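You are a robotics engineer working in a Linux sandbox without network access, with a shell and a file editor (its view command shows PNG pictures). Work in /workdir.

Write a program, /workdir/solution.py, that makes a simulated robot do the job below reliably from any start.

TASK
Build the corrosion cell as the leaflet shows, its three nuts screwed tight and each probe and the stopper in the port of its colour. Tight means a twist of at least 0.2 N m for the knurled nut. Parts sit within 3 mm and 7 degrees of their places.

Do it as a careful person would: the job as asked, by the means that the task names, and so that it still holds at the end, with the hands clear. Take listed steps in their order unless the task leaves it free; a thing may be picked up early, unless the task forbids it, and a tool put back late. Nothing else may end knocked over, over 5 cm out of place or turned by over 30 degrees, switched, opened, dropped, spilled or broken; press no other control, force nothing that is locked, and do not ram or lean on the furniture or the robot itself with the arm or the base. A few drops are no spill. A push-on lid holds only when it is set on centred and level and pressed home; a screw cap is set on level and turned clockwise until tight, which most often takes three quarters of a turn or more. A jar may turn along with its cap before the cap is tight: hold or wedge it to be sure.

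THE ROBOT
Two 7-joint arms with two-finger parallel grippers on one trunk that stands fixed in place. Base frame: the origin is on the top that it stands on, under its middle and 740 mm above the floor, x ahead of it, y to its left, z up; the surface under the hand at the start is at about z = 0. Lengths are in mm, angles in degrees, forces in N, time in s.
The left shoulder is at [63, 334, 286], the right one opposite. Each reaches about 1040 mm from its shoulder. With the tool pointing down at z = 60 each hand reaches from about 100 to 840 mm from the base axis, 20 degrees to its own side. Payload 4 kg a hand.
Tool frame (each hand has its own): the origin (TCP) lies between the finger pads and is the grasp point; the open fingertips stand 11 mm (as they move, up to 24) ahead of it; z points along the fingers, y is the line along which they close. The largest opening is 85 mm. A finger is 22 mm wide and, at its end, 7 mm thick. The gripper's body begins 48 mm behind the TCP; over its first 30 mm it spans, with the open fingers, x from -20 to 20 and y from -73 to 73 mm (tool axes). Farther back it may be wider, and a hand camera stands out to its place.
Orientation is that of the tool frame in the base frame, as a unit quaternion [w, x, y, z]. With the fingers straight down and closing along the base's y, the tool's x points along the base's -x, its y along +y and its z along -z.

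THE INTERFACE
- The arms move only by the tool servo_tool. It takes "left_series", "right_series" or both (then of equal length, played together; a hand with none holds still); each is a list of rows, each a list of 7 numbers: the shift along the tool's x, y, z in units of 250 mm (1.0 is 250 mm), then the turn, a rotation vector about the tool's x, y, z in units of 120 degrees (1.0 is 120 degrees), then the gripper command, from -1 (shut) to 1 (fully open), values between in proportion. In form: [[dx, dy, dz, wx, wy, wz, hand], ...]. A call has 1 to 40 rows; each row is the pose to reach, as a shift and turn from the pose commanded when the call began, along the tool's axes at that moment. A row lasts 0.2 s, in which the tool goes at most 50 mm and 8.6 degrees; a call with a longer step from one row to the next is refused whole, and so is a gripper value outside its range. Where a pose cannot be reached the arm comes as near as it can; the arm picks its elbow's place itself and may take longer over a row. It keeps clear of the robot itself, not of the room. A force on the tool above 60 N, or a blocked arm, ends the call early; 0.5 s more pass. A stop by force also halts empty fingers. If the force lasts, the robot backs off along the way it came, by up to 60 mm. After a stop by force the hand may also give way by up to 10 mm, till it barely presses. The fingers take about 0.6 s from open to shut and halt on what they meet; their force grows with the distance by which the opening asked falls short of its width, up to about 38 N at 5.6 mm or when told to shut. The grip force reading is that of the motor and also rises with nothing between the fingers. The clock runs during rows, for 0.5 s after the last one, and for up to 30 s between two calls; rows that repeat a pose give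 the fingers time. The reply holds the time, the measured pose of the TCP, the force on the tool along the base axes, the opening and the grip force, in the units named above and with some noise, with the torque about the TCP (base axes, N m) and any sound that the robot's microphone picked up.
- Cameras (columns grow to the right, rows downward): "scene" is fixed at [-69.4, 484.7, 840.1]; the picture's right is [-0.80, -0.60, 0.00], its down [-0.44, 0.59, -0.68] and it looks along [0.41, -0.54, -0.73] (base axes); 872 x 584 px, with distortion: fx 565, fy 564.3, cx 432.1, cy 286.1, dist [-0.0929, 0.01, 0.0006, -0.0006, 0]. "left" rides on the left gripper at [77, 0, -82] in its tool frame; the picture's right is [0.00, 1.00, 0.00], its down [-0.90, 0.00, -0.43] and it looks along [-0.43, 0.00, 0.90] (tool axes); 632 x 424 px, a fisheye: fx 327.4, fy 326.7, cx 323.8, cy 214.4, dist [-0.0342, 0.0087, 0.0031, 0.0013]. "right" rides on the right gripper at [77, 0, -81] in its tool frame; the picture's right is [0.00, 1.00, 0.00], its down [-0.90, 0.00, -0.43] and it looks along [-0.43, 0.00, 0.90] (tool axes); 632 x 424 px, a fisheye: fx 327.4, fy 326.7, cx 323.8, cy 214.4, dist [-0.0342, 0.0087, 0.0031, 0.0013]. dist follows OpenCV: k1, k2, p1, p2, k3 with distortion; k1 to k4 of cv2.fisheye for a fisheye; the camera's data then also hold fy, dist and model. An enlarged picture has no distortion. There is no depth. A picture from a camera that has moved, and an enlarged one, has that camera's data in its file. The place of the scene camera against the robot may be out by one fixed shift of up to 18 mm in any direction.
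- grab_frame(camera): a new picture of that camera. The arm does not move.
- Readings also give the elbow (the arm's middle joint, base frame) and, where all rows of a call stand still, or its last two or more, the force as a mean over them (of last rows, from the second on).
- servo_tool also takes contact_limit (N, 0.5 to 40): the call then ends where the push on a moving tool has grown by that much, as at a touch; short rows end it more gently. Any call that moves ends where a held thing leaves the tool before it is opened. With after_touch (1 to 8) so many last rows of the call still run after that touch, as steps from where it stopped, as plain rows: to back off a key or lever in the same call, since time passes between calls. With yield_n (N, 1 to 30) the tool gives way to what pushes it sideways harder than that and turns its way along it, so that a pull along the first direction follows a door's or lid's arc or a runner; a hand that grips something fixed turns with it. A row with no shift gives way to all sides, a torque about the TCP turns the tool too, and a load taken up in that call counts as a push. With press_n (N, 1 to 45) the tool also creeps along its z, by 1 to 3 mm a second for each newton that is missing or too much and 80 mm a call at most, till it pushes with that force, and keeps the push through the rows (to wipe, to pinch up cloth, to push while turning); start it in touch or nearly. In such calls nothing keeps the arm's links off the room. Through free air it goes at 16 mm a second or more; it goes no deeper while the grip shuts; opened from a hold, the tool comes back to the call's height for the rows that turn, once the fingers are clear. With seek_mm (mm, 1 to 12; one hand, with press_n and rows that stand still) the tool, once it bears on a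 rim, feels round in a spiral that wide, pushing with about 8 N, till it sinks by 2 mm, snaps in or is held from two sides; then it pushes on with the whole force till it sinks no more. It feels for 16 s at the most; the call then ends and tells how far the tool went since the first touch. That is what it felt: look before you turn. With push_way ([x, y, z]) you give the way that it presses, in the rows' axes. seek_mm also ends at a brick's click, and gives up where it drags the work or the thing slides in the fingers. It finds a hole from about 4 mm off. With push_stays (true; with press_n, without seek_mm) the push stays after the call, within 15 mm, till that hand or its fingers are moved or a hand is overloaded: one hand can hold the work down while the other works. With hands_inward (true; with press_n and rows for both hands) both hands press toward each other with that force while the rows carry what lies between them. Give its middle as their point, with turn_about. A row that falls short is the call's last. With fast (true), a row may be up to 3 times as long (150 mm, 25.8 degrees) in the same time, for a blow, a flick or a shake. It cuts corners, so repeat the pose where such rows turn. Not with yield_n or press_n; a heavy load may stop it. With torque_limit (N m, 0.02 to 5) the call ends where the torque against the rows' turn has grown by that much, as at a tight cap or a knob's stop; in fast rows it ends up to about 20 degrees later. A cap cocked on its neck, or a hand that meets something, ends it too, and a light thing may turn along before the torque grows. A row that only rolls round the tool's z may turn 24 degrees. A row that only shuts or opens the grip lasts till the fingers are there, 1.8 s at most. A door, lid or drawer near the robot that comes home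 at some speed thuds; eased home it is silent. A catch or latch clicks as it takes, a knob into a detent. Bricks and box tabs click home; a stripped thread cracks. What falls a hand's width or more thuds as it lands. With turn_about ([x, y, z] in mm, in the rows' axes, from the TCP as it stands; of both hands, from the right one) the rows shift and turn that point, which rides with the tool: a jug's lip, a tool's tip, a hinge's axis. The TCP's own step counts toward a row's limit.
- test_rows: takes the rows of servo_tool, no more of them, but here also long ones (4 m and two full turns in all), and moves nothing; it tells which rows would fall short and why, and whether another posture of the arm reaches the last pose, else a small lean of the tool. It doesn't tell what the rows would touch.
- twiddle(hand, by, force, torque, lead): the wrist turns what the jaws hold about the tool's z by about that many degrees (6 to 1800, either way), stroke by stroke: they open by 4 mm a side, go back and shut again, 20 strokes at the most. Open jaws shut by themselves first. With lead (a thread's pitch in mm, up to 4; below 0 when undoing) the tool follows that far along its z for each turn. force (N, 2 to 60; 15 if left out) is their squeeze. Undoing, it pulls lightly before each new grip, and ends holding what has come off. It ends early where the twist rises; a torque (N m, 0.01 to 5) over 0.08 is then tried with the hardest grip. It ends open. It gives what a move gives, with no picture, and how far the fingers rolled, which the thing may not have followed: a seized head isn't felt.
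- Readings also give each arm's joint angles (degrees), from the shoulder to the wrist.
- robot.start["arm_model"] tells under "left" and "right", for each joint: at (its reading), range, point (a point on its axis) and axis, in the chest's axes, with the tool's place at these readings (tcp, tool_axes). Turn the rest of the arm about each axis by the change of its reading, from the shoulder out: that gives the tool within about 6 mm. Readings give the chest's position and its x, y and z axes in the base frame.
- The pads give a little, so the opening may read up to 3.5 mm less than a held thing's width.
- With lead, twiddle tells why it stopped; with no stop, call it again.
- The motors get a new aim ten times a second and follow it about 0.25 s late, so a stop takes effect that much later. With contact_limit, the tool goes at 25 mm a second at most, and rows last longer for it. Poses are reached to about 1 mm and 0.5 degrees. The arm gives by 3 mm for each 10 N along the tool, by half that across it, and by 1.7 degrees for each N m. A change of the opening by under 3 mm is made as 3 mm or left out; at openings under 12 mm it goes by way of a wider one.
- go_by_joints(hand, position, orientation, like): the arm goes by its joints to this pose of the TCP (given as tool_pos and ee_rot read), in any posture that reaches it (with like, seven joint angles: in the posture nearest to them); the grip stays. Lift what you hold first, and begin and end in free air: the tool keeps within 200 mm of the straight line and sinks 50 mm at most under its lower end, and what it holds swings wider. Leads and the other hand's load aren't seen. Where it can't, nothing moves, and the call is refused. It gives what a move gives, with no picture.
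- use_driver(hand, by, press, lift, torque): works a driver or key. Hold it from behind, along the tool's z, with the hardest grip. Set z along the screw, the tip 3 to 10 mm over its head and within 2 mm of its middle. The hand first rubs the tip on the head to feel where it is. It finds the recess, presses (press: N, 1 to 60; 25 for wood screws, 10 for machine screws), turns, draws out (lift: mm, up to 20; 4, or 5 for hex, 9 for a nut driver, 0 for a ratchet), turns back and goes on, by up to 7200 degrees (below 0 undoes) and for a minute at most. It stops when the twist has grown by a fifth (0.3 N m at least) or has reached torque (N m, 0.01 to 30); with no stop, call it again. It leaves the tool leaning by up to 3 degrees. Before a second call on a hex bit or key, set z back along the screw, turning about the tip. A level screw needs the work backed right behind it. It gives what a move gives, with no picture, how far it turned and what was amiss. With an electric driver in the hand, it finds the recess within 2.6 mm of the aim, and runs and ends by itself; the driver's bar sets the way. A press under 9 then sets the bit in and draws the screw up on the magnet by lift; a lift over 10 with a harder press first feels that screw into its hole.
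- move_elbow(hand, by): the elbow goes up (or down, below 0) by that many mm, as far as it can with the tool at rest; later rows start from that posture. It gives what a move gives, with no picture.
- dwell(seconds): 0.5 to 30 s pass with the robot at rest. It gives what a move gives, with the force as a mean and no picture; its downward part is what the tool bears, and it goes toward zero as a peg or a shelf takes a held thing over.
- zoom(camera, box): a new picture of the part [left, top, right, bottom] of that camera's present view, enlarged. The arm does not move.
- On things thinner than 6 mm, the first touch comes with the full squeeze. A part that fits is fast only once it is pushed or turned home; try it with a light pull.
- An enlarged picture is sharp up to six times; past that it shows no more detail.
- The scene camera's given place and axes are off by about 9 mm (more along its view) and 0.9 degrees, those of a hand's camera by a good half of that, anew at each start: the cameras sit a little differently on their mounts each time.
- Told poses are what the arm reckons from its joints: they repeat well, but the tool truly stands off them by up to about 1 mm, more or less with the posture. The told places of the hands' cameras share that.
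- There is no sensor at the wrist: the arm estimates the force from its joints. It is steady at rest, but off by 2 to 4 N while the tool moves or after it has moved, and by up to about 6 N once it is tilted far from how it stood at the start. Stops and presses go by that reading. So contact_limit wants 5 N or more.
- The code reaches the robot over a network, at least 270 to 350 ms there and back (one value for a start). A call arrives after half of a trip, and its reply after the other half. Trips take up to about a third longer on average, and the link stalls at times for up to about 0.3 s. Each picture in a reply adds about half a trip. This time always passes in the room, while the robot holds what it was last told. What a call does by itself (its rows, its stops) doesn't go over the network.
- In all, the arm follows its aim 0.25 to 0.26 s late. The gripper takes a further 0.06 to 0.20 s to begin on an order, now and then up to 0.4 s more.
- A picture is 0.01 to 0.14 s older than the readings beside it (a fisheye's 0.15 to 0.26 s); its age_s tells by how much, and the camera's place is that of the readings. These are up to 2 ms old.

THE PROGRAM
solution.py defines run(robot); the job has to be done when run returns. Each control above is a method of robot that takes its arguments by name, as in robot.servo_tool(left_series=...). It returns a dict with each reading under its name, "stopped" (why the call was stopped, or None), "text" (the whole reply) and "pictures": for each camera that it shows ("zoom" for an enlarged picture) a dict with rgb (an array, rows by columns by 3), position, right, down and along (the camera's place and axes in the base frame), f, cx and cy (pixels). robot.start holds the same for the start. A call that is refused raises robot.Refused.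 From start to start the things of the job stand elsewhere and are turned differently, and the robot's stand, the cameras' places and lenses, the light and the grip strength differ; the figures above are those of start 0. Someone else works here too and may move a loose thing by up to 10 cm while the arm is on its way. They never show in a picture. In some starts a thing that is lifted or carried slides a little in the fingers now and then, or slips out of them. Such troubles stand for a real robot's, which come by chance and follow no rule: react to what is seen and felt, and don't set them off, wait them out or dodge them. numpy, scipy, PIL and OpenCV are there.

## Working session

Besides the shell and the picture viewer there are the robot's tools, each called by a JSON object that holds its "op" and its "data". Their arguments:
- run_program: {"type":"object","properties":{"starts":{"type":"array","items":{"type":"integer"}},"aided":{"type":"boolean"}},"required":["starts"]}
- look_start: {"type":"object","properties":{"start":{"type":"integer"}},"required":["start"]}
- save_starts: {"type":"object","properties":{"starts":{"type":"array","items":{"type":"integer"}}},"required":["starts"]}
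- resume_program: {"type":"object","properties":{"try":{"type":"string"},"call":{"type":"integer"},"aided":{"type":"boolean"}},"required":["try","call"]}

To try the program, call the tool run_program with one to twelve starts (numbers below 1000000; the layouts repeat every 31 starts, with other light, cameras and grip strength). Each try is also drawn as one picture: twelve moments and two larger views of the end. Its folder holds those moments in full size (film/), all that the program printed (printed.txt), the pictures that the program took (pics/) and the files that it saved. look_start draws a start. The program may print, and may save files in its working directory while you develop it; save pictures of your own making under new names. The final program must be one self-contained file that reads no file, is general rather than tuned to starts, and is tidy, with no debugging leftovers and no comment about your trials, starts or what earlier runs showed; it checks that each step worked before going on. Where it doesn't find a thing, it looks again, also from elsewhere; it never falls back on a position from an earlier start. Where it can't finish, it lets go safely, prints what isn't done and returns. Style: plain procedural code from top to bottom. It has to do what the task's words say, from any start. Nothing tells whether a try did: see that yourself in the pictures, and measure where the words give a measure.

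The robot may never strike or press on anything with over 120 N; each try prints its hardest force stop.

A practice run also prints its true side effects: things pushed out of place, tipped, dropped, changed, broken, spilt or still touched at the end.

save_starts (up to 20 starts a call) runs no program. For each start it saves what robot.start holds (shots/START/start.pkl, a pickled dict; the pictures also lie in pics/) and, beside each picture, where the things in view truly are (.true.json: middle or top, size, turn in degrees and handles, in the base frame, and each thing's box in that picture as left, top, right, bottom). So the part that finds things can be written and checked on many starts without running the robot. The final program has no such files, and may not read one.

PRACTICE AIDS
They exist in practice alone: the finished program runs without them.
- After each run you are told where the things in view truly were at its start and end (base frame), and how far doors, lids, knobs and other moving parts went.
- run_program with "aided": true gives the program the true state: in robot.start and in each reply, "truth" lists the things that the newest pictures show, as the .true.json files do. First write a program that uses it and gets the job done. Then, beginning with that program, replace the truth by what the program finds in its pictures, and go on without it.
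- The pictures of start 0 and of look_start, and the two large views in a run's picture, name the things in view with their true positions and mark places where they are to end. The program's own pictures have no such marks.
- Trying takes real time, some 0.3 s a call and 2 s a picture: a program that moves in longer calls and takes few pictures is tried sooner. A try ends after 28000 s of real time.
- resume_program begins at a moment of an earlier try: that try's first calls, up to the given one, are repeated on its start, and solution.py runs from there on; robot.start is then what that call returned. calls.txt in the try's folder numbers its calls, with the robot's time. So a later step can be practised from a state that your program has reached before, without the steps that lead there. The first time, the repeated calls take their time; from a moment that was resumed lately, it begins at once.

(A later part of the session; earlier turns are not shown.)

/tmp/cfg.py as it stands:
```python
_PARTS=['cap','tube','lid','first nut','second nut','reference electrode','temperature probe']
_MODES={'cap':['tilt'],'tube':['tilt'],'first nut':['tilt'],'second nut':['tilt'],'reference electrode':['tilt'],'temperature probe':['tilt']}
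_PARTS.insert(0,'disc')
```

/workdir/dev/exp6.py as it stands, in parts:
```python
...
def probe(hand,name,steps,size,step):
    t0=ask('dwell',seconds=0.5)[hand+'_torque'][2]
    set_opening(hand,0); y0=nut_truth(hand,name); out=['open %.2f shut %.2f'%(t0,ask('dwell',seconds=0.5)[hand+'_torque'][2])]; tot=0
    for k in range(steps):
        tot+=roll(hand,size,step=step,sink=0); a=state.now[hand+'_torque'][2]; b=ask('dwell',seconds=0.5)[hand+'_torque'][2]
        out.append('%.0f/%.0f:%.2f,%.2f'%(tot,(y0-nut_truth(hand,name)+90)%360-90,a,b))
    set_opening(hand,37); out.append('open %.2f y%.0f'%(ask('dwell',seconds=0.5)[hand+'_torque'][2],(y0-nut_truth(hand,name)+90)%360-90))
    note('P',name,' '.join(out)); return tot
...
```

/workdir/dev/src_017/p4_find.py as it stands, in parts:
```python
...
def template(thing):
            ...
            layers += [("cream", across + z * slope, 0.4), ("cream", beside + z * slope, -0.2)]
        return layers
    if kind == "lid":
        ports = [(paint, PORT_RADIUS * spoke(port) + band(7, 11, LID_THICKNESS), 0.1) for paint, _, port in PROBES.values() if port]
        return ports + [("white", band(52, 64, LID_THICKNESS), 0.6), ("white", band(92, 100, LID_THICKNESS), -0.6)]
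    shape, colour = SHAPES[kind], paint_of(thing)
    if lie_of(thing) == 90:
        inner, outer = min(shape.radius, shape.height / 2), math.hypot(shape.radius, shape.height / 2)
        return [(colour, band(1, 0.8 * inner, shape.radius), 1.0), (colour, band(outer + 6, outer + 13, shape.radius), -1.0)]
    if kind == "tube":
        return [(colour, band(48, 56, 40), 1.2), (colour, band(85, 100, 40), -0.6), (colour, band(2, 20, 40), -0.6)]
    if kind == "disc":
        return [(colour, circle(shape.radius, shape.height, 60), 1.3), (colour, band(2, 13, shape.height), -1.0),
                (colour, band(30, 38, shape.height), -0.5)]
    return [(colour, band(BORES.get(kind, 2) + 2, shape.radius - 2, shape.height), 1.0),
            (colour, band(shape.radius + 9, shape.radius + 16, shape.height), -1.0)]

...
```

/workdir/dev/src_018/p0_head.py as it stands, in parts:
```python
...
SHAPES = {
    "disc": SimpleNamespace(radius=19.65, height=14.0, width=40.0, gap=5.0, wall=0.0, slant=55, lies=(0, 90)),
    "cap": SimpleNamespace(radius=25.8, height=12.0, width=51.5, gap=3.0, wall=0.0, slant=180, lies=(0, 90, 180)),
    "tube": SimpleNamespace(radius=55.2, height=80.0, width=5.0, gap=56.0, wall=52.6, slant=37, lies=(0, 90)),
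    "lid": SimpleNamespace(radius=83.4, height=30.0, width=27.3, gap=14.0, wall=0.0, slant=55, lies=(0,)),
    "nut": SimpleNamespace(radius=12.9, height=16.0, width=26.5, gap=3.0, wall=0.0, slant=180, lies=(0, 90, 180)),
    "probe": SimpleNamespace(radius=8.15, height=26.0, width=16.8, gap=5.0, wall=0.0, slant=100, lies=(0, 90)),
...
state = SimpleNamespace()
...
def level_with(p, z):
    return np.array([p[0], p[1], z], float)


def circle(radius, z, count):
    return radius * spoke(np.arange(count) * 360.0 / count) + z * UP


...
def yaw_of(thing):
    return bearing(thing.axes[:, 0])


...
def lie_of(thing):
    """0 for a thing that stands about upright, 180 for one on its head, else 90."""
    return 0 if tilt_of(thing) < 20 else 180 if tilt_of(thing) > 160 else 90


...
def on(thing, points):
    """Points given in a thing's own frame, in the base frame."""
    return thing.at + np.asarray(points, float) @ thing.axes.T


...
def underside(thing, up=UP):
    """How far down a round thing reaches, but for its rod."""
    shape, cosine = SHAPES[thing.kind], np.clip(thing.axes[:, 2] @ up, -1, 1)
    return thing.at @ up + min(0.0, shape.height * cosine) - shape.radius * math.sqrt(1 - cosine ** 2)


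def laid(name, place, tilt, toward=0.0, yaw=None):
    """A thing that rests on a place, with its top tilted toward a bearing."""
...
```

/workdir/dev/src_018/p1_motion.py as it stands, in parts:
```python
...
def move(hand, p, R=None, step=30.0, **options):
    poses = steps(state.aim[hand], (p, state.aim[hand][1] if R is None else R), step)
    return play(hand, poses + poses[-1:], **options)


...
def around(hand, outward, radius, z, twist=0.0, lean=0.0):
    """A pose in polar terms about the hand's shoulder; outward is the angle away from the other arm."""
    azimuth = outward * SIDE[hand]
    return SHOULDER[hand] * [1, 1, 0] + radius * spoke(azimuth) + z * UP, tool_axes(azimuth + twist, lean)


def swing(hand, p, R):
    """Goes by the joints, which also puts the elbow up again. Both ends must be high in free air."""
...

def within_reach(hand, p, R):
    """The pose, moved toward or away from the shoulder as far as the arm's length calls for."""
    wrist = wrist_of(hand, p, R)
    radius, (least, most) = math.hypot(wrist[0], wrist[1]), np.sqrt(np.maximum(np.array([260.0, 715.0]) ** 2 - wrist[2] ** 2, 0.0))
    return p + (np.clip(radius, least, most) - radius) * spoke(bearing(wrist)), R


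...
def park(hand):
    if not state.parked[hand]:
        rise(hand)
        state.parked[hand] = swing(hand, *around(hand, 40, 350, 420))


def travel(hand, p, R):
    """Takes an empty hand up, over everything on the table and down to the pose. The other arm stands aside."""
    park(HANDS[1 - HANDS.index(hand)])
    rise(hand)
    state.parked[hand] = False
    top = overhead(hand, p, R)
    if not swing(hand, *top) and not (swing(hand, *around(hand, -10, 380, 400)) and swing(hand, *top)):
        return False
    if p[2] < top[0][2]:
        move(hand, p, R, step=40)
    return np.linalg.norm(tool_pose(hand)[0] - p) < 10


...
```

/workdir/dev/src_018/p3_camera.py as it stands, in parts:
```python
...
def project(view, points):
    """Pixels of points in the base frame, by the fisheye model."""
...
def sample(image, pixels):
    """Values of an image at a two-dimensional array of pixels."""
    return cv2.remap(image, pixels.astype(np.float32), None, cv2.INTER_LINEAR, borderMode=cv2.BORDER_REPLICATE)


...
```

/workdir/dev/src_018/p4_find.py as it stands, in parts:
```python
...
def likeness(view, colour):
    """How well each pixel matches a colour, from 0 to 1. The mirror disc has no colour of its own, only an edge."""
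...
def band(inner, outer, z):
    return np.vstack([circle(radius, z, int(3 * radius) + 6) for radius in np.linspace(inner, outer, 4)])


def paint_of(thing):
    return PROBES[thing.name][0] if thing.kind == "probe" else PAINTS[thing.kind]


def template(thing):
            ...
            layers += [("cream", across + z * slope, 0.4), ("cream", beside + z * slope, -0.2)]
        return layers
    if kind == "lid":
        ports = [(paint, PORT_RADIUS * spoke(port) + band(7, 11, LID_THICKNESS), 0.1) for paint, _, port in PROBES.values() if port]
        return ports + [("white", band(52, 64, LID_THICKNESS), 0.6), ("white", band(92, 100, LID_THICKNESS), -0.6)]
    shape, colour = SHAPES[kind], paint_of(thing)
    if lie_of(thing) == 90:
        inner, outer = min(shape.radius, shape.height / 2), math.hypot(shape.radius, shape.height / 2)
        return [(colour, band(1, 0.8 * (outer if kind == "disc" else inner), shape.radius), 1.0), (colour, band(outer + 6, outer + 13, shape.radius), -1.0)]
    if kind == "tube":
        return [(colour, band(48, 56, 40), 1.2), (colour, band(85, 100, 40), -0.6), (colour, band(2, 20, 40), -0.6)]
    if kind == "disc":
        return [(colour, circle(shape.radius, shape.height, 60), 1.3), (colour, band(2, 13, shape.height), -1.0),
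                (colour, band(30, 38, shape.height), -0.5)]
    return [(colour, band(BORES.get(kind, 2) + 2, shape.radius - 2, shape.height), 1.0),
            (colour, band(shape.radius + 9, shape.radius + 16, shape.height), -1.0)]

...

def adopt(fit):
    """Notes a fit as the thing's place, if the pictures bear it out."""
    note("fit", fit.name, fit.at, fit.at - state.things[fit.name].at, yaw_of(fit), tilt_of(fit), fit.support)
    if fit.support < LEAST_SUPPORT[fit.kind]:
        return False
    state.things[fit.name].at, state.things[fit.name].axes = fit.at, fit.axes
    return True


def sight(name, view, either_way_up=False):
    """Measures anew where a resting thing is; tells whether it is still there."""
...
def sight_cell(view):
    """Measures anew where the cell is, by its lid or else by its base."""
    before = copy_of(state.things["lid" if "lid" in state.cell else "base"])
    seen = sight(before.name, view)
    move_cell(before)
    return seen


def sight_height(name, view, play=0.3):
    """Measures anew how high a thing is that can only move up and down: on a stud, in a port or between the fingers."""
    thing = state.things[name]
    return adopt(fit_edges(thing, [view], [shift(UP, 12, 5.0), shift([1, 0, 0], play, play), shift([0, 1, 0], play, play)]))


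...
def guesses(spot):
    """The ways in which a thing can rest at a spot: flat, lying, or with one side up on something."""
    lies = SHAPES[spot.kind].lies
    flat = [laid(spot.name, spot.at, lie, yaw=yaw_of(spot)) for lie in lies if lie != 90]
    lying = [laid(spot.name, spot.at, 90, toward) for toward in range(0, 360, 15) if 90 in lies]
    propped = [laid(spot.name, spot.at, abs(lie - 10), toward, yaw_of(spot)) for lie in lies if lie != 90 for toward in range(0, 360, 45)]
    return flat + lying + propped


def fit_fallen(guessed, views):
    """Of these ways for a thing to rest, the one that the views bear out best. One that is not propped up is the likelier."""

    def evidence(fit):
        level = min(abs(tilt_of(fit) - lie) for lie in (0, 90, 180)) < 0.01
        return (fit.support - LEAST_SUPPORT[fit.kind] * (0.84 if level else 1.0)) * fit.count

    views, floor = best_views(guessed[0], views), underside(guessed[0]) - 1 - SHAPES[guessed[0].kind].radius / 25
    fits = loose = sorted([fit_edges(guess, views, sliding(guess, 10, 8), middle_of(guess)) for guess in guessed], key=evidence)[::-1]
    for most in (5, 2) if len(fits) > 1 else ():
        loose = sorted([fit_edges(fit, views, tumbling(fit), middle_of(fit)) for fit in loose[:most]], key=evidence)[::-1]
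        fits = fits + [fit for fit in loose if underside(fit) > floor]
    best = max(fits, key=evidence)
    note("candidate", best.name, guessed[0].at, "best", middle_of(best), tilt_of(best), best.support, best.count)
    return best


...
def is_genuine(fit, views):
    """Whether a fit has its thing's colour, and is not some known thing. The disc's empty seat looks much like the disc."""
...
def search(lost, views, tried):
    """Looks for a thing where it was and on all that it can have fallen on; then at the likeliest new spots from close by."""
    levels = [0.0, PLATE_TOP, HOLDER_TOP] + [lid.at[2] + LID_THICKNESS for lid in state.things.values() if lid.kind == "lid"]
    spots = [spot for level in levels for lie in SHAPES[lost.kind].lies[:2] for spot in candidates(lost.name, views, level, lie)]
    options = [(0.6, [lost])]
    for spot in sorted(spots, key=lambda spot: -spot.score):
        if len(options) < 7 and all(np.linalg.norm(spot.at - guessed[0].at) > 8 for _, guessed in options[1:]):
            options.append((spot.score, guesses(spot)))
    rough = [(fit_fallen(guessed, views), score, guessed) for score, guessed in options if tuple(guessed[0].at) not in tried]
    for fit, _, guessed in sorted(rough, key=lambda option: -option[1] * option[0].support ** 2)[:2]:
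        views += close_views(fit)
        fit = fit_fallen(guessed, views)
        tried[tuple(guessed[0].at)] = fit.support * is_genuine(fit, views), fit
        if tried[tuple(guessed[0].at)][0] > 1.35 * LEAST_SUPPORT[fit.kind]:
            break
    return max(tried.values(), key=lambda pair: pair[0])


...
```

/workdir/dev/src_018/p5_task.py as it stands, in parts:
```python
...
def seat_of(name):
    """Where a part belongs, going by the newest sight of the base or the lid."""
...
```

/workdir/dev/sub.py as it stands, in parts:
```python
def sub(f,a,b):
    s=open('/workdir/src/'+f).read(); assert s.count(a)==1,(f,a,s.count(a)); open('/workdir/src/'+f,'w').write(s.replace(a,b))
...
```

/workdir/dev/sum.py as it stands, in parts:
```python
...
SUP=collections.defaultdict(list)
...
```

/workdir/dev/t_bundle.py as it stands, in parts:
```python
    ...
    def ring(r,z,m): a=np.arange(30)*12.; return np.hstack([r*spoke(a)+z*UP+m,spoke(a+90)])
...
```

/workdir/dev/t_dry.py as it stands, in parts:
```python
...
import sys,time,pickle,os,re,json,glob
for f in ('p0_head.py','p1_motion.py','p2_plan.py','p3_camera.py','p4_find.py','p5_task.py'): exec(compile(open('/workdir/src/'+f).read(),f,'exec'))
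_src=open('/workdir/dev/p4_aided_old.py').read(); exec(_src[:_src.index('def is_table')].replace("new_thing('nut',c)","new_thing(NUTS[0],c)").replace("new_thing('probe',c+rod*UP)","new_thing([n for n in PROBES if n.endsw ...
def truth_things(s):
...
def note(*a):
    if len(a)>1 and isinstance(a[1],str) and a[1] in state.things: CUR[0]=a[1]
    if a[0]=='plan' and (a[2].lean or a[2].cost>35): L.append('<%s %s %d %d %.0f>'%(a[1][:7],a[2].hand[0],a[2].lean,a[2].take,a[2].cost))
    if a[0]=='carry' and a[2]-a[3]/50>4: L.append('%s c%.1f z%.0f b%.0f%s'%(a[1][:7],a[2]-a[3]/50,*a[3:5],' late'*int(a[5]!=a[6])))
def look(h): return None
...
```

```bash
cd /workdir && cat src/p5_task.py
```

```text
# ---------------------------------------------------------------- taking, carrying and setting down

def seat_of(name):
    """Where a part belongs, going by the newest sight of the base or the lid."""
    base, lid, kind = state.things["base"], state.things["lid"], state.things[name].kind
    if kind == "probe":
        port = PROBES[name][2]
        at = on(lid, SHAPES["lid"].height * UP if port is None else PORT_RADIUS * spoke(port) + LID_THICKNESS * UP)
    elif kind == "nut":
        at = on(lid, STUD_RADIUS * spoke(state.studs[name]) + (SEAT_HEIGHT[kind] - SEAT_HEIGHT["lid"]) * UP)
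    else:
        at = on(base, SEAT_HEIGHT[kind] * UP)
    return as_goal(new_thing(name, at, yaw_of(base)), seat=True)


def is_seated(name):
    thing, seat = state.things[name], seat_of(name)
    aligned = tilt_of(thing) < 4 and (name != "lid" or abs(wrap(yaw_of(thing) - yaw_of(seat))) < 3)
    return aligned and np.linalg.norm(thing.at - seat.at) < 2.5


def holds(plan):
    return state.grip[plan.hand] == -1 and opening(plan.hand) > 2 and state.now[plan.hand + "_grasp_force"] > 10


def holds_as_planned(plan):
    """Whether the opening is the thing's width. A skew grip may turn the thing, so any width will do for it."""
    return holds(plan) and (plan.skew or -3.6 < opening(plan.hand) - plan.width < 2.5)


def hold_on(thing, hand):
    """A thing's place and axes in the tool's frame."""
    p, R = tool_pose(hand)
    return SimpleNamespace(at=R.T @ (thing.at - p), axes=R.T @ thing.axes)


def square_up(hold, kind, grip):
    """Corrects a hold for the pads having centred the thing and set its axis along their faces."""
    axis, pinch = hold.axes[:, 2], (fingertip(grip.width) - 8) * UP
    R = turn(np.cross(axis, axis * [1, 0, 1]), math.degrees(1))
    hold.at, hold.axes = pinch + R @ (hold.at - pinch), R @ hold.axes
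    hold.at[1] = -grip.side * SHAPES[kind].wall


def follow(name, hand):
    """Notes a held thing where the tool now has it."""
    thing, (p, R) = state.things[name], tool_pose(hand)
    thing.at, thing.axes = p + R @ state.hold.at, R @ state.hold.axes


def let_go(hand, way):
    set_opening(hand, opening(hand) + 13)
    p, R = state.aim[hand]
    play(hand, steps((p, R), (p + 25 * way, R), 8) + steps((p + 25 * way, R), (p + 110 * way, R), 30))


def take(name, plan):
    """Looks at a thing from above and from close by, grips it and lifts it. Tells whether it did."""
    thing, hand = state.things[name], plan.hand
    planned = copy_of(thing)
    p, R = grip_pose(thing, plan.take, plan)
    way = way_in(thing.kind, R)
    set_opening(hand, plan.width + 20)
    if not travel(hand, p + HOVER * way, R) or not reaches(hand, p, R):
        return False
    for stand_off in (45, 0):
        note("take", name, stand_off)
        seen = sight(name, look(hand), either_way_up=True)
        as_planned = seen and apart(thing.at, planned.at) < 6 and np.linalg.norm(rotvec(thing.axes @ planned.axes.T)) < 10
        aim = grip_pose(thing, plan.take, plan)[0] + stand_off * way
        if not as_planned or move(hand, aim, R, contact_limit=12)["stopped"]:
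            move(hand, p + HOVER * way, R, step=15)
            if not seen:
                find_again(name, hand)
            return False
    set_opening(hand, 0)
    if not holds_as_planned(plan):
        set_opening(hand, max(opening(hand), plan.width) + 13)
        move(hand, p + HOVER * way, R, step=15)
        return False
    note("gripped", name)
    state.hold, thing.in_port = hold_on(thing, hand), False
    if not plan.skew:
        square_up(state.hold, thing.kind, plan)
    move(hand, aim + 110 * way, R, step=15)
    return True


def pose_for(plan):
    """The tool's pose that has the held thing level at the plan's goal."""
    R = tool_axes(plan.leave, plan.lean + plan.tip)
    R = righting(R @ state.hold.axes[:, 2]) @ R
    if plan.goal.seat and plan.goal.kind == "lid":
        R = turn(UP, yaw_of(plan.goal) - bearing(R @ state.hold.axes[:, 0])) @ R
    return plan.goal.at - R @ state.hold.at, R


def plan_route(name, plan, over_goal, leaving, arriving, twist):
    """How a held thing passes all others on its way to a pose over its goal: best low, and over the bare table.

    The hand climbs to a first pose with the axes leaving, goes from start to end, and comes down from a last pose with
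    the axes arriving. It twists either early, from first to start, or late, from end to last.
    """
    hand, shape, here = plan.hand, SHAPES[state.things[name].kind], state.aim[plan.hand]
    load = state.hold.at + drum(shape.radius, -rod_of(name), shape.height, 16) @ state.hold.axes.T
    boxes, rows = np.vstack([hand_boxes(plan.width), [[load.min(0), load.max(0)]]]), obstacles([name])
    bystanders, lowest, best = obstacles([name, *state.cell]), max(here[0][2], over_goal[0][2]), None
    for z in np.arange(lowest, max(lowest, 370) + 1, 15):
        first, last = within_reach(hand, level_with(here[0], z), leaving), within_reach(hand, level_with(over_goal[0], z), arriving)
        climbs = [steps(low, high, 40) for low, high in ((here, first), (over_goal, last))]
        for early, bow in itertools.product({twist, 0.0}, (0, -70, 70, -140, 140)):
            starts = [(first[0], turn(UP, angle) @ leaving) for angle in np.linspace(0, early, 8)]
            ends = [(last[0], turn(UP, angle) @ arriving) for angle in np.linspace(early - twist, 0, 8)]
            poses = route(hand, starts[-1], ends[0], bow)
            passed = starts + poses + ends + [pose for climb in climbs for pose in climb[len(climb) // 2:]]
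            lack = max(0.0, 18 - min(room(boxes, *pose, rows) for pose in passed))
            cost = lack + z / 50 + abs(bow) / 100 + 0.5 * (early != twist) + 0.4 * overflown(poses, bystanders)
            if cost < cost_of(best):
                best = SimpleNamespace(first=first, start=starts[-1], end=ends[0], last=last, early=early, bow=bow, cost=cost)
        if best.cost < z / 50 + 0.3:
            break
    note("carry", name, best.cost, best.first[0][2], best.bow, best.early, twist)
    return best


def carry(name, plan):
    """Takes a held thing to a place over its goal. Tells whether it got there."""
    hand, kind = plan.hand, state.things[name].kind
    (p0, R0), (p, R) = state.aim[hand], pose_for(plan)
    p = p + max(plan.goal.entry + 50, 110 - plan.goal.at[2]) * way_in(kind, R)
    leaving, arriving = [tool_axes(heading_of(axes)) if plan.tip else axes for axes in (R0, R)]
    twist = twist_of(hand, p, arriving) - twist_of(hand, p0, leaving)
    twist = twist if (plan.tip or not plan.lean) and abs(twist) > 40 else 0.0
    way = plan_route(name, plan, (p, R), leaving, arriving, twist)
    going = (way.first[0][2] < p0[2] + 2 and not plan.tip) or not move(hand, *way.first, step=25)["stopped"]
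    if going and way.early:
        going = swing(hand, *way.start) and holds(plan)
    going = going and not play(hand, route(hand, state.aim[hand], way.end, way.bow))["stopped"]
    if going and way.early != twist:
        going = swing(hand, *way.last) and holds(plan)
    return going and not move(hand, p, R, step=25)["stopped"] and np.linalg.norm(tool_pose(hand)[0] - p) < 10


def sight_load(name, plan):
    """Measures anew how a thing sits in the grip and where its seat is. Tells whether both are still there."""
    hand, kind = plan.hand, state.things[name].kind
    view = look(hand)
    follow(name, hand)
    if not holds(plan):
        return False
    if sight_held(name, view):
        state.hold = hold_on(state.things[name], hand)
    if plan.goal.seat and kind != "lid" and apart(state.things[name].at, plan.goal.at) < 20:
        if not sight_cell(view) and "lid" not in state.cell:
            return False
        plan.goal = seat_of(name)
    return True


def has_caught(name, plan):
    """Whether a thing that was lowered has stopped short of its goal. On the table it may come down with one edge first."""
    thing, highest = state.things[name], plan.goal.at[2] + (2 if plan.goal.entry else 12)
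    follow(name, plan.hand)
    note("touch", name, thing.at - plan.goal.at)
    if thing.at[2] > highest:
        sight_load(name, plan)
    return holds(plan) and thing.at[2] > highest


def set_down(name, plan):
    """Lowers a held thing to its goal by sight and then by touch; where it catches, feels round and tries to the side."""
    thing, hand, entry = state.things[name], plan.hand, plan.goal.entry
    note("over", name)
    if not sight_load(name, plan):
        return False
    for nudge in NUDGES:
        p, R = pose_for(plan)
        move(hand, p + (entry + 10) * UP, R, step=6, contact_limit=12)
        note("enter", name, nudge)
        if not sight_load(name, plan):
            return False
        p, R = pose_for(plan)
        p = p + turn(UP, heading_of(R)) @ [*nudge, 0]
        above = (p + (entry + 8) * UP, R)
        poses = steps(state.aim[hand], above, 3) + [above] + steps(above, (p - 3 * UP, R), 3)
        play(hand, poses + poses[-1:], contact_limit=8)
        caught = has_caught(name, plan)
        if caught and plan.goal.seat and thing.kind != "probe":
            play(hand, [state.aim[hand]] * 2, press_n=8, seek_mm=3, push_way=(R.T @ -UP).tolist())
            caught = has_caught(name, plan)
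        if not caught:
            return holds(plan)
        move(hand, state.aim[hand][0] + (plan.goal.at[2] + entry + 10 - thing.at[2]) * UP, step=6)
    return False


def deliver(name, plan):
    """Carries a held thing to the plan's goal and leaves it there. Tells whether it did; if not, it may still be held."""
    thing, hand = state.things[name], plan.hand
    note("lifted", name)
    arrived = sight_load(name, plan) and carry(name, plan) and set_down(name, plan)
    if holds(plan) and not arrived:
        return False
    follow(name, hand)
    if apart(thing.at, plan.goal.at) < 6:
        thing.at[2], thing.axes = plan.goal.at[2], righting(thing.axes[:, 2]) @ thing.axes
        thing.in_port = plan.goal.seat and name in PROBES
    if arrived:
        let_go(hand, way_in(thing.kind, state.aim[hand][1]))
    note("after", name)
    if plan.skew or not (arrived and sight_left(name, look(hand))):
        find_again(name, hand)
    return arrived


def sight_left(name, view):
    """Checks on a thing that the hand has just left, and on the cell that it may stand in."""
    thing = state.things[name]
    if name != "lid" and apart(thing.at, state.things["base"].at) < PLATE_HALF:
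        sight_cell(view)
    return sight_height(name, view) if thing.in_port else sight(name, view)


def study_base(hand, heading):
    """Looks at the base from close above, and for it if it is not there."""
    p, R = grip_pose(seat_of("lid"), heading, new_grip("lid"))
    set_opening(hand, 85)
    note("study", "base")
    if travel(hand, p + 90 * UP, R) and not sight_cell(look(hand)):
        before, parts = state.things["base"], {name: state.things.pop(name) for name in state.cell[1:]}
        find_again("base", hand)
        state.things.update(parts)
        move_cell(before)


def put_back(name, plan, origin):
    """Returns a held thing that did not go in to where it was taken from."""
    deliver(name, SimpleNamespace(**{**vars(plan), "leave": plan.take, "tip": 0.0, "goal": as_goal(origin)}))
    if holds(plan):
        raise Unfinished(f"the {name} goes neither to its seat nor back")
    if "lid" not in state.cell:
        study_base(plan.hand, plan.leave)


def fit_part(name):
    """Brings a part to its seat, by way of the table where no one grip does it, and tries again after a mishap."""
    shunned = []
    for _ in range(16):
        plan = plan_move(name, seat_of(name), shunned)
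        if not plan:
            raise Unfinished(f"no grip reaches the {name}")
        note("plan", name, plan)
        if name == "lid" and plan.goal.seat:
            study_base(plan.hand, plan.leave)  # The lid will hide it.
            plan.goal = seat_of(name)
        origin = copy_of(state.things[name])
        if take(name, plan):
            if deliver(name, plan) and is_seated(name):
                state.cell.append(name)
                return
            if holds(plan):
                put_back(name, plan, origin)
        shunned = shunned + [plan] if apart(origin.at, state.things[name].at) < 6 else []
    raise Unfinished(f"the {name} does not go to its seat")


# ---------------------------------------------------------------- the nuts

def stroke(hand, back, forth=0.0, sink=0.0):
    """Opens, rolls back, shuts on the nut and turns it clockwise."""
    p, R = state.aim[hand]
    loose = (SHAPES["nut"].width + 10) / 42.5 - 1
    out = np.linspace(0, back, math.ceil(back / 22.5) + 1).tolist() + [back]
    home = np.linspace(0, 1, math.ceil(forth / 22.5) + 1).tolist() + [1.0]
    rows = [[0, 0, 0, 0, 0, -angle / 120, loose] for angle in out]
    rows += [[0, 0, share * sink / 250, 0, 0, (share * forth - back) / 120, -1] for share in home]
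    reply = ask("servo_tool", **{hand + "_series": rows})
    state.grip[hand] = -1.0
    track(hand, p + sink * R[:, 2], R @ turn(UP, forth - back), sure=not reply["stopped"])


def resists(hand):
    """Takes a new grip on the nut and turns slowly. Tells whether the twist rises to what is asked for."""
    stroke(hand, 60)
    p, R = state.aim[hand]
    return bool(play(hand, [(p, R @ turn(UP, angle)) for angle in np.arange(2.5, 61, 2.5)], torque_limit=TIGHT)["stopped"])


def turn_nut(name, stance, degrees):
    """Turns a nut on its stud, stroke by stroke, and measures its height afterward. Tells whether it is tight."""
    nut, hand = state.things[name], stance.hand
    p, R = grip_pose(nut, stance.heading, stance)
    set_opening(hand, SHAPES["nut"].width + 13)
    if not travel(hand, p + 60 * UP, R):
        raise Unfinished(f"the {hand} arm finds no way to the {name}")
    note("stand", name)
    view = look(hand)
    sight_cell(view)
    if not sight(name, view) or move(hand, *grip_pose(nut, stance.heading, stance), contact_limit=12)["stopped"]:
        raise Unfinished(f"the fingers do not get round the {name}")
    count = max(1, round((degrees - 60) / (2 * stance.sweep)))
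    sink = min(PITCH * degrees / 360, max(0.0, thread_left(name)))
    for k in range(count):
        stroke(hand, stance.sweep * (2 if k else 1), 2 * stance.sweep, sink / count)
        if not holds_as_planned(stance):
            raise Unfinished(f"the {name} is no longer between the fingers")
    tight = resists(hand)
    set_opening(hand, SHAPES["nut"].width + 13)
    move(hand, state.aim[hand][0] + 60 * UP, step=15)
    nut.at = nut.at - sink * UP
    note("turned", name, tight)
    view = look(hand)
    sight_cell(view)
    sight_height(name, view)
    note("gains", name, tight, thread_left(name))
    return tight and thread_left(name) < 3


def thread_left(name):
    """How far a nut stands above the lid."""
    return state.things[name].at[2] - state.things["lid"].at[2] - LID_THICKNESS


def handiest_nut(stud):
    """Of the nuts that are not on a stud yet, the one that is easiest to bring to this one."""
    options = []
    for name in [name for name in NUTS if name not in state.studs]:
        state.studs[name] = stud
        plan = plan_move(name, seat_of(name), ())
        del state.studs[name]
        options.append((cost_of(plan) + 30 * bool(plan and not plan.goal.seat), name))
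    return min(options)[1]


def fit_nuts():
    """Runs all three nuts down to just short of the lid, so that it is not pulled askew, then tightens them in turn.

    The pads slip on a nut only at more than the twist asked for, so the strokes cannot overdo it.
    """
    stances = {}
    for stud in STUD_BEARINGS:
        name = handiest_nut(stud)
        state.studs[name] = stud
        fit_part(name)
        stances[name] = plan_stance(name)
        turn_nut(name, stances[name], 360 * (THREAD / PITCH - 0.5))
    for degrees in (600, 420):
        for name in state.studs:
            turn_nut(name, stances[name], degrees)
    loose = list(state.studs)
    for degrees in (240, 600, 600, 600):
        loose = [name for name in loose if not turn_nut(name, stances[name], degrees)]
    if loose:
        print(f"Turned home, but not felt to be tight: {', '.join(loose)}.")


# ---------------------------------------------------------------- the job

def begin(robot):
    state.robot, state.now = robot, robot.start
    state.aim = {hand: tool_pose(hand) for hand in HANDS}
    state.trust, state.grip = dict.fromkeys(HANDS, 1), dict.fromkeys(HANDS, 1.0)
    state.parked, state.calibrated = dict.fromkeys(HANDS, False), dict.fromkeys(HANDS, False)
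    state.mounts = {hand: np.zeros(6) for hand in HANDS}
    state.things, state.cell, state.studs, state.table_tone = {}, ["base"], {}, {}


def clear_hands():
    """Sets down by touch whatever a hand still holds, and takes both hands away."""
    for hand in HANDS:
        if state.grip[hand] == -1 and opening(hand) > 1.5:
            move(hand, level_with(state.aim[hand][0], 20), step=5, contact_limit=8)
            let_go(hand, UP)
    for hand in HANDS:
        park(hand)


def run(robot):
    begin(robot)
    to_do = ["disc", "cap", "tube", "lid", "nuts", *PROBES]
    try:
        survey()
        while to_do:
            if to_do[0] == "nuts":
                fit_nuts()
            else:
                fit_part(to_do[0])
            del to_do[0]
    except (Unfinished, robot.Refused) as trouble:
        print(f"Stopped: {trouble}. Not done: {', '.join(to_do)}.")
    clear_hands()
```

```bash
cd /workdir && cat > /tmp/e1.py <<'EOF'
import sys; sys.path.insert(0,'/workdir/dev')
from sub import *
# 1 probe after-check
sub('p4_find.py','''def adopt(fit):''','''def stands_in_port(probe, view):
    """Whether the top of a probe's handle shows where it belongs. Its edges tell little against the port's ring."""
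    top = on(probe, circle(0.77 * SHAPES["probe"].radius, SHAPES["probe"].height, 24))
    share = (sample(likeness(view, paint_of(probe)), project(view, top)[None]) > 0.1).mean()
    note("in_port", probe.name, share)
    return share > 0.55


def adopt(fit):''')
sub('p5_task.py','return sight_height(name, view) if thing.in_port else sight(name, view)','return stands_in_port(thing, view) if thing.in_port else sight(name, view)')
sub('p4_find.py','''    """Measures anew how high a thing is that can only move up and down: on a stud, in a port or between the fingers."""''','''    """Measures anew how high a thing is that can only move up and down: on a stud or between the fingers."""''')
sub('p4_find.py','''    propped = [laid(spot.name, spot.at, abs(lie - 10), toward, yaw_of(spot)) for lie in lies if lie != 90 for toward in range(0, 360, 45)]
    return flat + lying + propped''','''    propped = [laid(spot.name, spot.at, abs(lie - 10), toward, yaw_of(spot)) for lie in lies if lie != 90 for toward in range(0, 360, 45)]
    return flat + lying + propped * (spot.kind != "probe")''')
sub('p4_find.py','''        fits = fits + [fit for fit in loose if underside(fit) > floor]''','''        fits = fits + [fit for fit in loose if underside(fit) > floor and (fit.kind != "probe" or lie_of(fit))]''')
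# 2 cross
sub('p1_motion.py','''def within_reach(hand, p, R):''','''def cross(hand, p, R):
    """Swings to a pose; where that is refused, by way of a pose ahead of the shoulder."""
    detours = [around(hand, outward, 380, 400) for outward in (-10, -35, 15)]
    return swing(hand, p, R) or any(swing(hand, *detour) and swing(hand, p, R) for detour in detours)


def within_reach(hand, p, R):''')
sub('p1_motion.py','state.parked[hand] = swing(hand, *around(hand, 40, 350, 420))','state.parked[hand] = cross(hand, *around(hand, 40, 350, 420))')
sub('p1_motion.py','''    if not swing(hand, *top) and not (swing(hand, *around(hand, -10, 380, 400)) and swing(hand, *top)):''','''    if not cross(hand, *top):''')
# 3 nut anchor
sub('p5_task.py','''def turn_nut(name, stance, degrees):''','''def view_of_stud(name, hand):
    """A new view of a nut on its stud, with the cell and so the stud measured anew."""
    view = look(hand)
    sight_cell(view)
    state.things[name].at = level_with(seat_of(name).at, state.things[name].at[2])
    return view


def turn_nut(name, stance, degrees):''')
sub('p5_task.py','''    view = look(hand)
    sight_cell(view)
    if not sight(name, view) or move(''','''    if not sight(name, view_of_stud(name, hand)) or move(''')
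sub('p5_task.py','''    view = look(hand)
    sight_cell(view)
    sight_height(name, view)
''','''    sight_height(name, view_of_stud(name, hand))
''')
# 4 disc
sub('p0_head.py','wall=0.0, slant=55, lies=(0, 90)),\n    "cap"','wall=0.0, slant=55, lies=(0,)),\n    "cap"')
sub('p4_find.py','band(1, 0.8 * (outer if kind == "disc" else inner), shape.radius)','band(1, 0.8 * inner, shape.radius)')
sub('p4_find.py','''    for fit, _, guessed in sorted(rough, key=lambda option: -option[1] * option[0].support ** 2)[:2]:''','''    for fit, _, guessed in sorted(rough, key=lambda option: -option[1] * option[0].support ** 2 * (0.3 + is_genuine(option[0], views)))[:2]:''')
EOF
python3 /tmp/e1.py && ./build.sh dev && python3 dev/lint.py | grep -v "unused local"; cat dev/t_dry.py; cat dev/log.py; cat dev/sum.py
```

```text
1829 solution.py
unused globals []
# dry run of the task logic with a kinematic stand-in for the robot and perfect sight
import sys,time,pickle,os,re,json,glob
for f in ('p0_head.py','p1_motion.py','p2_plan.py','p3_camera.py','p4_find.py','p5_task.py'): exec(compile(open('/workdir/src/'+f).read(),f,'exec'))
_src=open('/workdir/dev/p4_aided_old.py').read(); exec(_src[:_src.index('def is_table')].replace("new_thing('nut',c)","new_thing(NUTS[0],c)").replace("new_thing('probe',c+rod*UP)","new_thing([n for n in PROBES if n.endswith(k)][0],c+rod*UP)"))
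def truth_things(s):
    seen=[]
    for f in glob.glob(f'/workdir/shots/{s}/**/*.true.json',recursive=True):
        t=json.load(open(f)); seen+=_things_from(t['things'] if isinstance(t,dict) else t)
    out={}
    for k,t in seen:
        if any(apart(t.at,o.at)<5 and o.kind==t.kind for o in out.values()): continue
        names=[n for n in (NUTS if k=='nut' else [n for n in PROBES if n.endswith(k)] if t.kind=='probe' else [k]) if n not in out]
        if names: t.name=names[0]; out[names[0]]=t
    return out
class Fake:
    class Refused(Exception): pass
    def __init__(s):
        s.pose={h:around(h,0,350,400) for h in HANDS}; s.w=dict.fromkeys(HANDS,85.); s.t=0; s.start=s.reply(); s.n=0
    def reply(s):
        r={'clock':s.t,'stopped':None,'text':''}
        for h in HANDS:
            x,y,z,w=Rotation.from_matrix(s.pose[h][1]).as_quat(); r.update({h+'_tool_pos':list(s.pose[h][0]),h+'_ee_rot':[w,x,y,z],h+'_width':s.w[h],h+'_grasp_force':20,h+'_torque':[0,0,0.3*(len(state.studs)==3 and thread_left(list(state.studs)[-1])<0.2) if hasattr(state,'studs') else 0]})
        return r
    def servo_tool(s,left_series=None,right_series=None,contact_limit=None,torque_limit=None,**k):
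        h='left' if left_series else 'right'; rows=np.array(left_series or right_series); p,R=s.pose[h]; assert len(rows)<=40
        d=np.diff(np.vstack([np.zeros(7),rows]),axis=0); assert np.linalg.norm(d[:,:3],axis=1).max()*250<=50,d
        for r in d: assert np.linalg.norm(r[3:6])*120<=(8.6 if np.abs(r[[0,1,3,4]]).max()>1e-9 else 24),r
        r=rows[-1]; s.pose[h]=(p+R@r[:3]*250-(R[:,2]*3 if contact_limit in(8,) else 0),R@turn(r[3:6],120)); s.w[h]=(r[6]+1)*42.5 if r[6]>-1 else (PLAN[0].width if PLAN[0] and PLAN[0].skew else SHAPES[state.things[CUR[0]].kind].width); s.t+=0.2*len(rows)+1; s.n+=1
        for r in rows:
            q=(p+R@r[:3]*250,R@turn(r[3:6],120)); dist=np.linalg.norm(q[0]-WRIST_TO_TCP*q[1][:,2]-SHOULDER[h]); j=posture(h,*q)
            if j[5]<-15: j[4],j[6]=180-abs(j[4]),180-abs(j[6])
            if not 255<dist<725 or abs(j[5])>115 or abs(j[6])>170 or abs(j[4])>165: W.add((sys._getframe(4).f_code.co_name if sys._getframe(3).f_code.co_name=='move' else sys._getframe(3).f_code.co_name,int(round(dist,-1)),*[int(round(v,-1)) for v in j[4:]]))
        return {**s.reply(),'stopped':'torque' if torque_limit else None}
    def go_by_joints(s,hand,position,orientation,like):
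        w,x,y,z=orientation; s.pose[hand]=(np.array(position),Rotation.from_quat([x,y,z,w]).as_matrix()); s.t+=4; s.n+=1; return s.reply()
    def test_rows(s,**k): return {'text':''}
PLAN=[None]; CUR=['disc']; W=set()
def note(*a):
    if len(a)>1 and isinstance(a[1],str) and a[1] in state.things: CUR[0]=a[1]
    if a[0]=='plan' and (a[2].lean or a[2].cost>35): L.append('<%s %s %d %d %.0f>'%(a[1][:7],a[2].hand[0],a[2].lean,a[2].take,a[2].cost))
    if a[0]=='carry' and a[2]-a[3]/50>4: L.append('%s c%.1f z%.0f b%.0f%s'%(a[1][:7],a[2]-a[3]/50,*a[3:5],' late'*int(a[5]!=a[6])))
def look(h): return None
def sight(*a,**k): return True
sight_held=sight_height=sight
def find_again(name,hand):
    t=state.things[name]; t.at,t.axes=PLAN[0].goal.at.copy(),PLAN[0].goal.axes
def survey():
    state.things=truth_things(S); assert len(state.things)==16,sorted(state.things)
    feet=[rows[rows[:,2]<25] for rows in [robot_body(),*map(body,state.things.values())]]; state.table=ConvexHull(np.vstack(feet)[:,:2]).equations
if __name__=='__main__':
  for S in map(int,sys.argv[1:]):
    L=[]; W=set(); t0=time.time(); r=Fake()
    try: run(r)
    except AssertionError as e: print('ASSERT',str(e)[:300])
    print(S,'%.0fs cpu, %.0fs %d calls'%(time.time()-t0,r.t,r.n),'|'.join(L),W or '',flush=True)


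import pickle, time, traceback
TRUTH=[None]; _LOG=open('log.txt','w'); _META=[]; _TAG=[('start',)]; _T0=time.time()
def _fmt(x):
    if isinstance(x,SimpleNamespace): return '{'+' '.join(f'{k}={_fmt(v)}' for k,v in vars(x).items())+'}'
    if isinstance(x,(float,np.floating)): return '%.2f'%x
    if isinstance(x,dict): return ' '.join(f'{k}={_fmt(v)}' for k,v in x.items())
    if isinstance(x,list): return '['+' '.join(map(_fmt,x))+']'
    if isinstance(x,np.ndarray): return str(x.round(2).tolist())
    return str(x)
def note(*a):
    if a[0] not in('fit','candidate','mount','carry','plan'): _TAG[0]=a
    print('## %.0f %.0f'%(state.now['clock'],time.time()-_T0),*map(_fmt,a),file=_LOG,flush=True)
def _set_truth(r):
    t=r.get('truth')
    if t is not None: TRUTH[0]=t['things'] if isinstance(t,dict) else t
_ask=ask; _N=[0]
def ask(method,**k):
    h=k.get('hand') or k.get('camera') or ('left' if 'left_series' in k else 'right' if 'right_series' in k else None)
    opts={a:b for a,b in k.items() if a not in('left_series','right_series','hand','like','orientation')}
    try: r=_ask(method,**k)
    except state.robot.Refused as e:
        print('   REFUSED',method,h,_fmt(opts)[:200],str(e)[:300],file=_LOG,flush=True); raise
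    _N[0]+=1
    extra=[l[:260] for l in r['text'].split('\n') if l and not l.startswith(('left_','right_','chest','clock','truth','left joints','right joints'))]
    if method=='grab_frame':
        _set_truth(r)
        tag=_TAG[0]; nm=tag[1] if len(tag)>1 and isinstance(tag[1],str) else ''
        if TRUTH[0] and nm in state.things:
            th=state.things[nm]; key={'probe':nm.replace('first ','').replace('second ',''),'base':'cell base'}.get(th.kind,th.kind)
            c=[t for t in TRUTH[0] if t['name'].endswith(key) and (th.kind=='probe' or t['name']!='gas tube')]
            c.sort(key=lambda t:np.linalg.norm(np.array(t['centre'])-tool_pose(h)[0]))
            print('   truth',len(_META),[(t['centre'],t['yaw'],t['tilt'],t['foot_top_z']) for t in c[:1]],file=_LOG,flush=True)
    elif method=='test_rows':
        if 'every row' not in r['text']: print('  ',_N[0],'test_rows',r['text'][:400],file=_LOG,flush=True)
    elif method not in('dwell','zoom') and h:
        print('  ',_N[0],method[:5],h[0],r[h+'_tool_pos'],'F',r[h+'_wrist_force'],'Tz',r[h+'_torque'][2],'w',r[h+'_width'],r[h+'_grasp_force'],'j',[round(v) for v in r[h+'_joint angles']],{a:b for a,b in opts.items() if a!='position'} or '',extra or '',file=_LOG,flush=True)
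    return r
_make_view=make_view
def make_view(hand,picture,p,width):
    _META.append(dict(tag=tuple(_fmt(x) if not isinstance(x,(str,int,float)) else x for x in _TAG[0]),hand=hand,picture={k:v for k,v in picture.items() if k!='rgb'},p=list(p),width=width,truth=TRUTH[0],call=_N[0],mount=state.mounts[hand].copy(),things={n:(t.kind,t.at.copy(),t.axes.copy(),{'in_port':t.in_port}) for n,t in state.things.items()}))
    print('   view',len(_META)-1,file=_LOG,flush=True)
    cv2.imwrite('v%03d.png'%(len(_META)-1),picture['rgb'][...,::-1])
    pickle.dump(_META,open('meta.pkl','wb'))
    return _make_view(hand,picture,p,width)
_run=run
def run(robot):
    _set_truth(robot.start)
    try: _run(robot)
    except Exception:
        traceback.print_exc(file=_LOG); _LOG.flush(); print('CRASH')
    note('end')
import sys,re,collections,numpy as np
SUP=collections.defaultdict(list)
for run in sys.argv[1:]:
    L=open(f'/workdir/runs/{run}/log.txt').read().split('\n'); out=[]; tag=''; touch=[]; grip=0; last=''
    for l in L:
        if l.startswith('##'):
            w=l.split(' ',3); t=w[1]; b=w[3]
            if b.startswith('fit '):
                m=re.match(r'fit (.*?) \[(.*?)\] \[(.*?)\] (\S+) (\S+) (\S+)',b); n=m[1].split()[-1]; d=np.array(eval(m[3])); s=float(m[6])
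                k='probe' if n in('electrode','stopper','probe') or m[1]=='gas tube' else n
                SUP[k+'@'+tag].append(s)
                least={"base":.55,"holder":.4,"leaflet":.3,"lid":.45,"tube":.2,"disc":.42,"cap":.5,"nut":.47,"probe":.4}[k]
                if s<least: out.append(f'{t}:low({k}@{tag} {s})')
                elif np.linalg.norm(d)>2.5 and tag!='take45': out.append(f'{t}:jump({k}@{tag} {d.round(1).tolist()} {s})')
            elif b.startswith('touch'):
                z=eval(b[b.index('['):])[2]
                if abs(z)>1.5: out.append(f'{t}:{b}')
            elif b.startswith(('find_again','still')): out.append(f'{t}:{b}')
            elif b.startswith('gains'): out.append(b.split()[-2][0]+b.split()[-1][:-1])
            elif b.startswith('enter') and not b.endswith('(0, 0)'): out.append(f'{t}:{b}')
            if not b.startswith(('fit','candidate','mount','carry','plan')): tag=b.split()[0]+(b.split()[-1] if b.startswith('take') else ''); last=b
        else:
            m=re.search(r' w (\S+) (\S+) ',l)
            if m and float(m[1])>3: grip=max(grip,float(m[2]))
            if 'left the tool' in l: out.append(f'{t}:SLIP({last} at {re.search(r"\[.*?\]",l)[0]})')
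            elif 'REFUSED' in l or 'Error' in l or 'crack' in l or 'test_rows' in l or 'fall short' in l or 'fell short' in l: out.append(f'{t}:'+l.strip()[:170])
            elif 'torque_limit' in l: pass
            elif 'seek_mm' in l: out.append('SEEK')
            elif 'stopped' in l and 'as much as was asked' not in l: out.append(f'{t}:'+l[l.index('stopped'):][:130])
            elif 'stopped' in l and not (tag=='enter'): out.append(f'{t}:contact({last})')
    print(run,'grip',grip,'|',' '.join(out)[:1500],'\n')
print(' '.join(f'{k}:{min(v):.2f}/{np.median(v):.2f}' for k,v in sorted(SUP.items())))
```

```bash
cd /workdir && sed -i 's/^sight_held=sight_height=sight$/sight_held=sight_height=stands_in_port=sight/' dev/t_dry.py && sed -i "s/if a\[0\] not in('fit','candidate','mount','carry','plan')/if a[0] not in('fit','candidate','mount','carry','plan','in_port')/" dev/log.py && python3 - <<'EOF'
s=open('/workdir/dev/sum.py').read()
s=s.replace("            elif b.startswith('touch'):","            elif b.startswith('in_port'): SUP['in_port'].append(float(b.split()[-1]))\n            elif b.startswith('touch'):").replace("('fit','candidate','mount','carry','plan')","('fit','candidate','mount','carry','plan','in_port')")
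open('/workdir/dev/sum.py','w').write(s)
EOF
export OMP_NUM_THREADS=1 OPENBLAS_NUM_THREADS=1
(timeout 550 python3 dev/t_dry.py 0 1 2 3 4 5 6 7 8 9 > /tmp/d1.txt 2>&1 &) ; timeout 550 python3 dev/t_dry.py 10 11 12 13 14 15 16 17 18 19 > /tmp/d2.txt 2>&1; sleep 10; cut -c1-260 /tmp/d1.txt /tmp/d2.txt; cat dev/drop.py dev/cfg.py
```

```text
0 7s cpu, 1111s 400 calls <third n r 35 -40 42> 
1 8s cpu, 1137s 412 calls <cap l 15 80 24>|cap c6.4 z162 b0|<third n l 15 0 22> 
2 7s cpu, 1134s 419 calls <disc r -15 120 26>|<cap l 8 0 17>|<third n l 8 -100 14> 
3 7s cpu, 1115s 406 calls <third n l 8 30 18>|<first n r 25 -70 35>|<port st r 8 -50 34> 
4 22s cpu, 1117s 400 calls <third n r -55 90 159>|third n c7.2 z224 b0|<first g r 8 20 18>|<second  r 8 -20 26>|<port st l -8 -100 21>|<gas tub l -8 -80 30> {('take', 390, -10, 70, 180), ('take', 340, -20, 60, 180), ('take', 330, -20, 50, -180), ('travel', 370
5 6s cpu, 1078s 393 calls <cap l 8 40 16> 
6 6s cpu, 1082s 393 calls <cap l 35 90 43>|cap c4.6 z161 b140 
7 6s cpu, 1087s 393 calls <disc l 35 50 49> 
8 6s cpu, 1060s 382 calls disc c11.3 z153 b-70 late 
10 6s cpu, 1110s 401 calls <disc r 8 -140 16>|<second  r 8 -20 28>|<tempera r 8 0 19> 
11 7s cpu, 1216s 452 calls  
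12 8s cpu, 1110s 401 calls <first n l 25 -20 38>|<second  r 8 0 26> 
13 6s cpu, 1105s 399 calls <second  l 8 40 18> 
14 7s cpu, 1089s 400 calls <third n l 8 0 15>|<second  l -8 -150 34> 
15 6s cpu, 1101s 398 calls <cap l 35 50 40> 
16 6s cpu, 1088s 395 calls <cap l 15 40 27> 
17 6s cpu, 1123s 410 calls <disc l 15 40 20>|<first n l 8 -20 21> 
18 7s cpu, 1115s 409 calls <disc r 15 10 24>|<cap l 15 -110 29> 
19 5s cpu, 1096s 395 calls <cap l 8 10 19> 

_carry=carry; _DROPPED=set(); _RNG=[None]; _T=[0]
def _truth_of(name,near):
    th=new_thing(name,near); key={'probe':name.replace('first ','').replace('second ','')}.get(th.kind,th.kind)
    c=[t for t in TRUTH[0] or [] if t['name'].endswith(key) and (th.kind=='probe' or t['name']!='gas tube')]
    return [(t['centre'],t['tilt']) for t in sorted(c,key=lambda t:apart(t['centre'],near))[:1]]
def carry(name,plan):
    if name in _DROPPED or not plan.goal.seat or name not in _MODES: return _carry(name,plan)
    _DROPPED.add(name); rng=_RNG[0]; mode=rng.choice(_MODES[name]); hand=plan.hand; thing=state.things[name]
    if mode=='route':
        (p0,R0),(p,R)=state.aim[hand],pose_for(plan); p=p+max(plan.goal.entry+50,110-plan.goal.at[2])*UP
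        way=plan_route(name,plan,(p,R),R0,R,0.0); move(hand,*way.first,step=25); poses=route(hand,state.aim[hand],way.end,way.bow)
        play(hand,poses[:max(1,int(len(poses)*rng.uniform(0.15,1.0)))])
    else:
        goals=[g for g in resting_goals(name)[:5] if 330<apart(g.at,SHOULDER[hand])<600] or resting_goals(name); goal=goals[rng.integers(len(goals))]
        goal.at=goal.at+(rod_of(name)-40*(name in PROBES))*UP; goal.entry=0
        _carry(name,SimpleNamespace(**{**vars(plan),'goal':goal,'leave':bearing(goal.at-SHOULDER[hand])})); p,R=state.aim[hand]
        lean={'tube':-70,'probe':-25}.get(thing.kind,-75 if mode=='tilt' else -85); move(hand,p+25*UP,R); move(hand,p+(25 if name in('tube',*PROBES) else -25)*UP,tool_axes(heading_of(R),lean))
    if opening(hand)>2: set_opening(hand,85)
    ask('dwell',seconds=2); note('dropped',name,mode); print(name,mode,end=': ')
    return False
_find_again=find_again
def find_again(name,hand):
    _find_again(name,hand); t=state.things[name]
    if t.kind in SHAPES: print('found',middle_of(t).round().tolist(),round(tilt_of(t)),'%.2f'%t.support,'true',_truth_of(name,t.at),end='; ')
_plan_move=plan_move
def plan_move(*a):
    if state.now['clock']>_T[0]+800: raise Unfinished('clock')
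    return _plan_move(*a)
def run(robot):
    _set_truth(robot.start); begin(robot)
    try:
        survey(); _RNG[0]=np.random.default_rng(int(state.things['base'].at[0]*10))
        for name in _PARTS:
            _T[0]=state.now['clock']
            if _T[0]>2200: break
            if name in NUTS: state.studs[name]=STUD_BEARINGS[NUTS.index(name)]
            try: fit_part(name); print('ok',name,round(state.now['clock']-_T[0]))
            except Unfinished as e:
                print('FAILED',name,e); note('failed',name,str(e)); clear_hands()
                if name in ('disc','tube','lid'): break
    except Exception:
        traceback.print_exc(file=_LOG); _LOG.flush(); print('CRASH')
    note('end')
_PARTS=['disc','cap','tube','lid','first nut','second nut','first graphite electrode','port stopper']
_MODES={'disc':['route'],'cap':['tilt','route'],'tube':['tilt'],'lid':['route'],'first nut':['tilt'],'second nut':['route'],'first graphite electrode':['tilt'],'port stopper':['route']}
```

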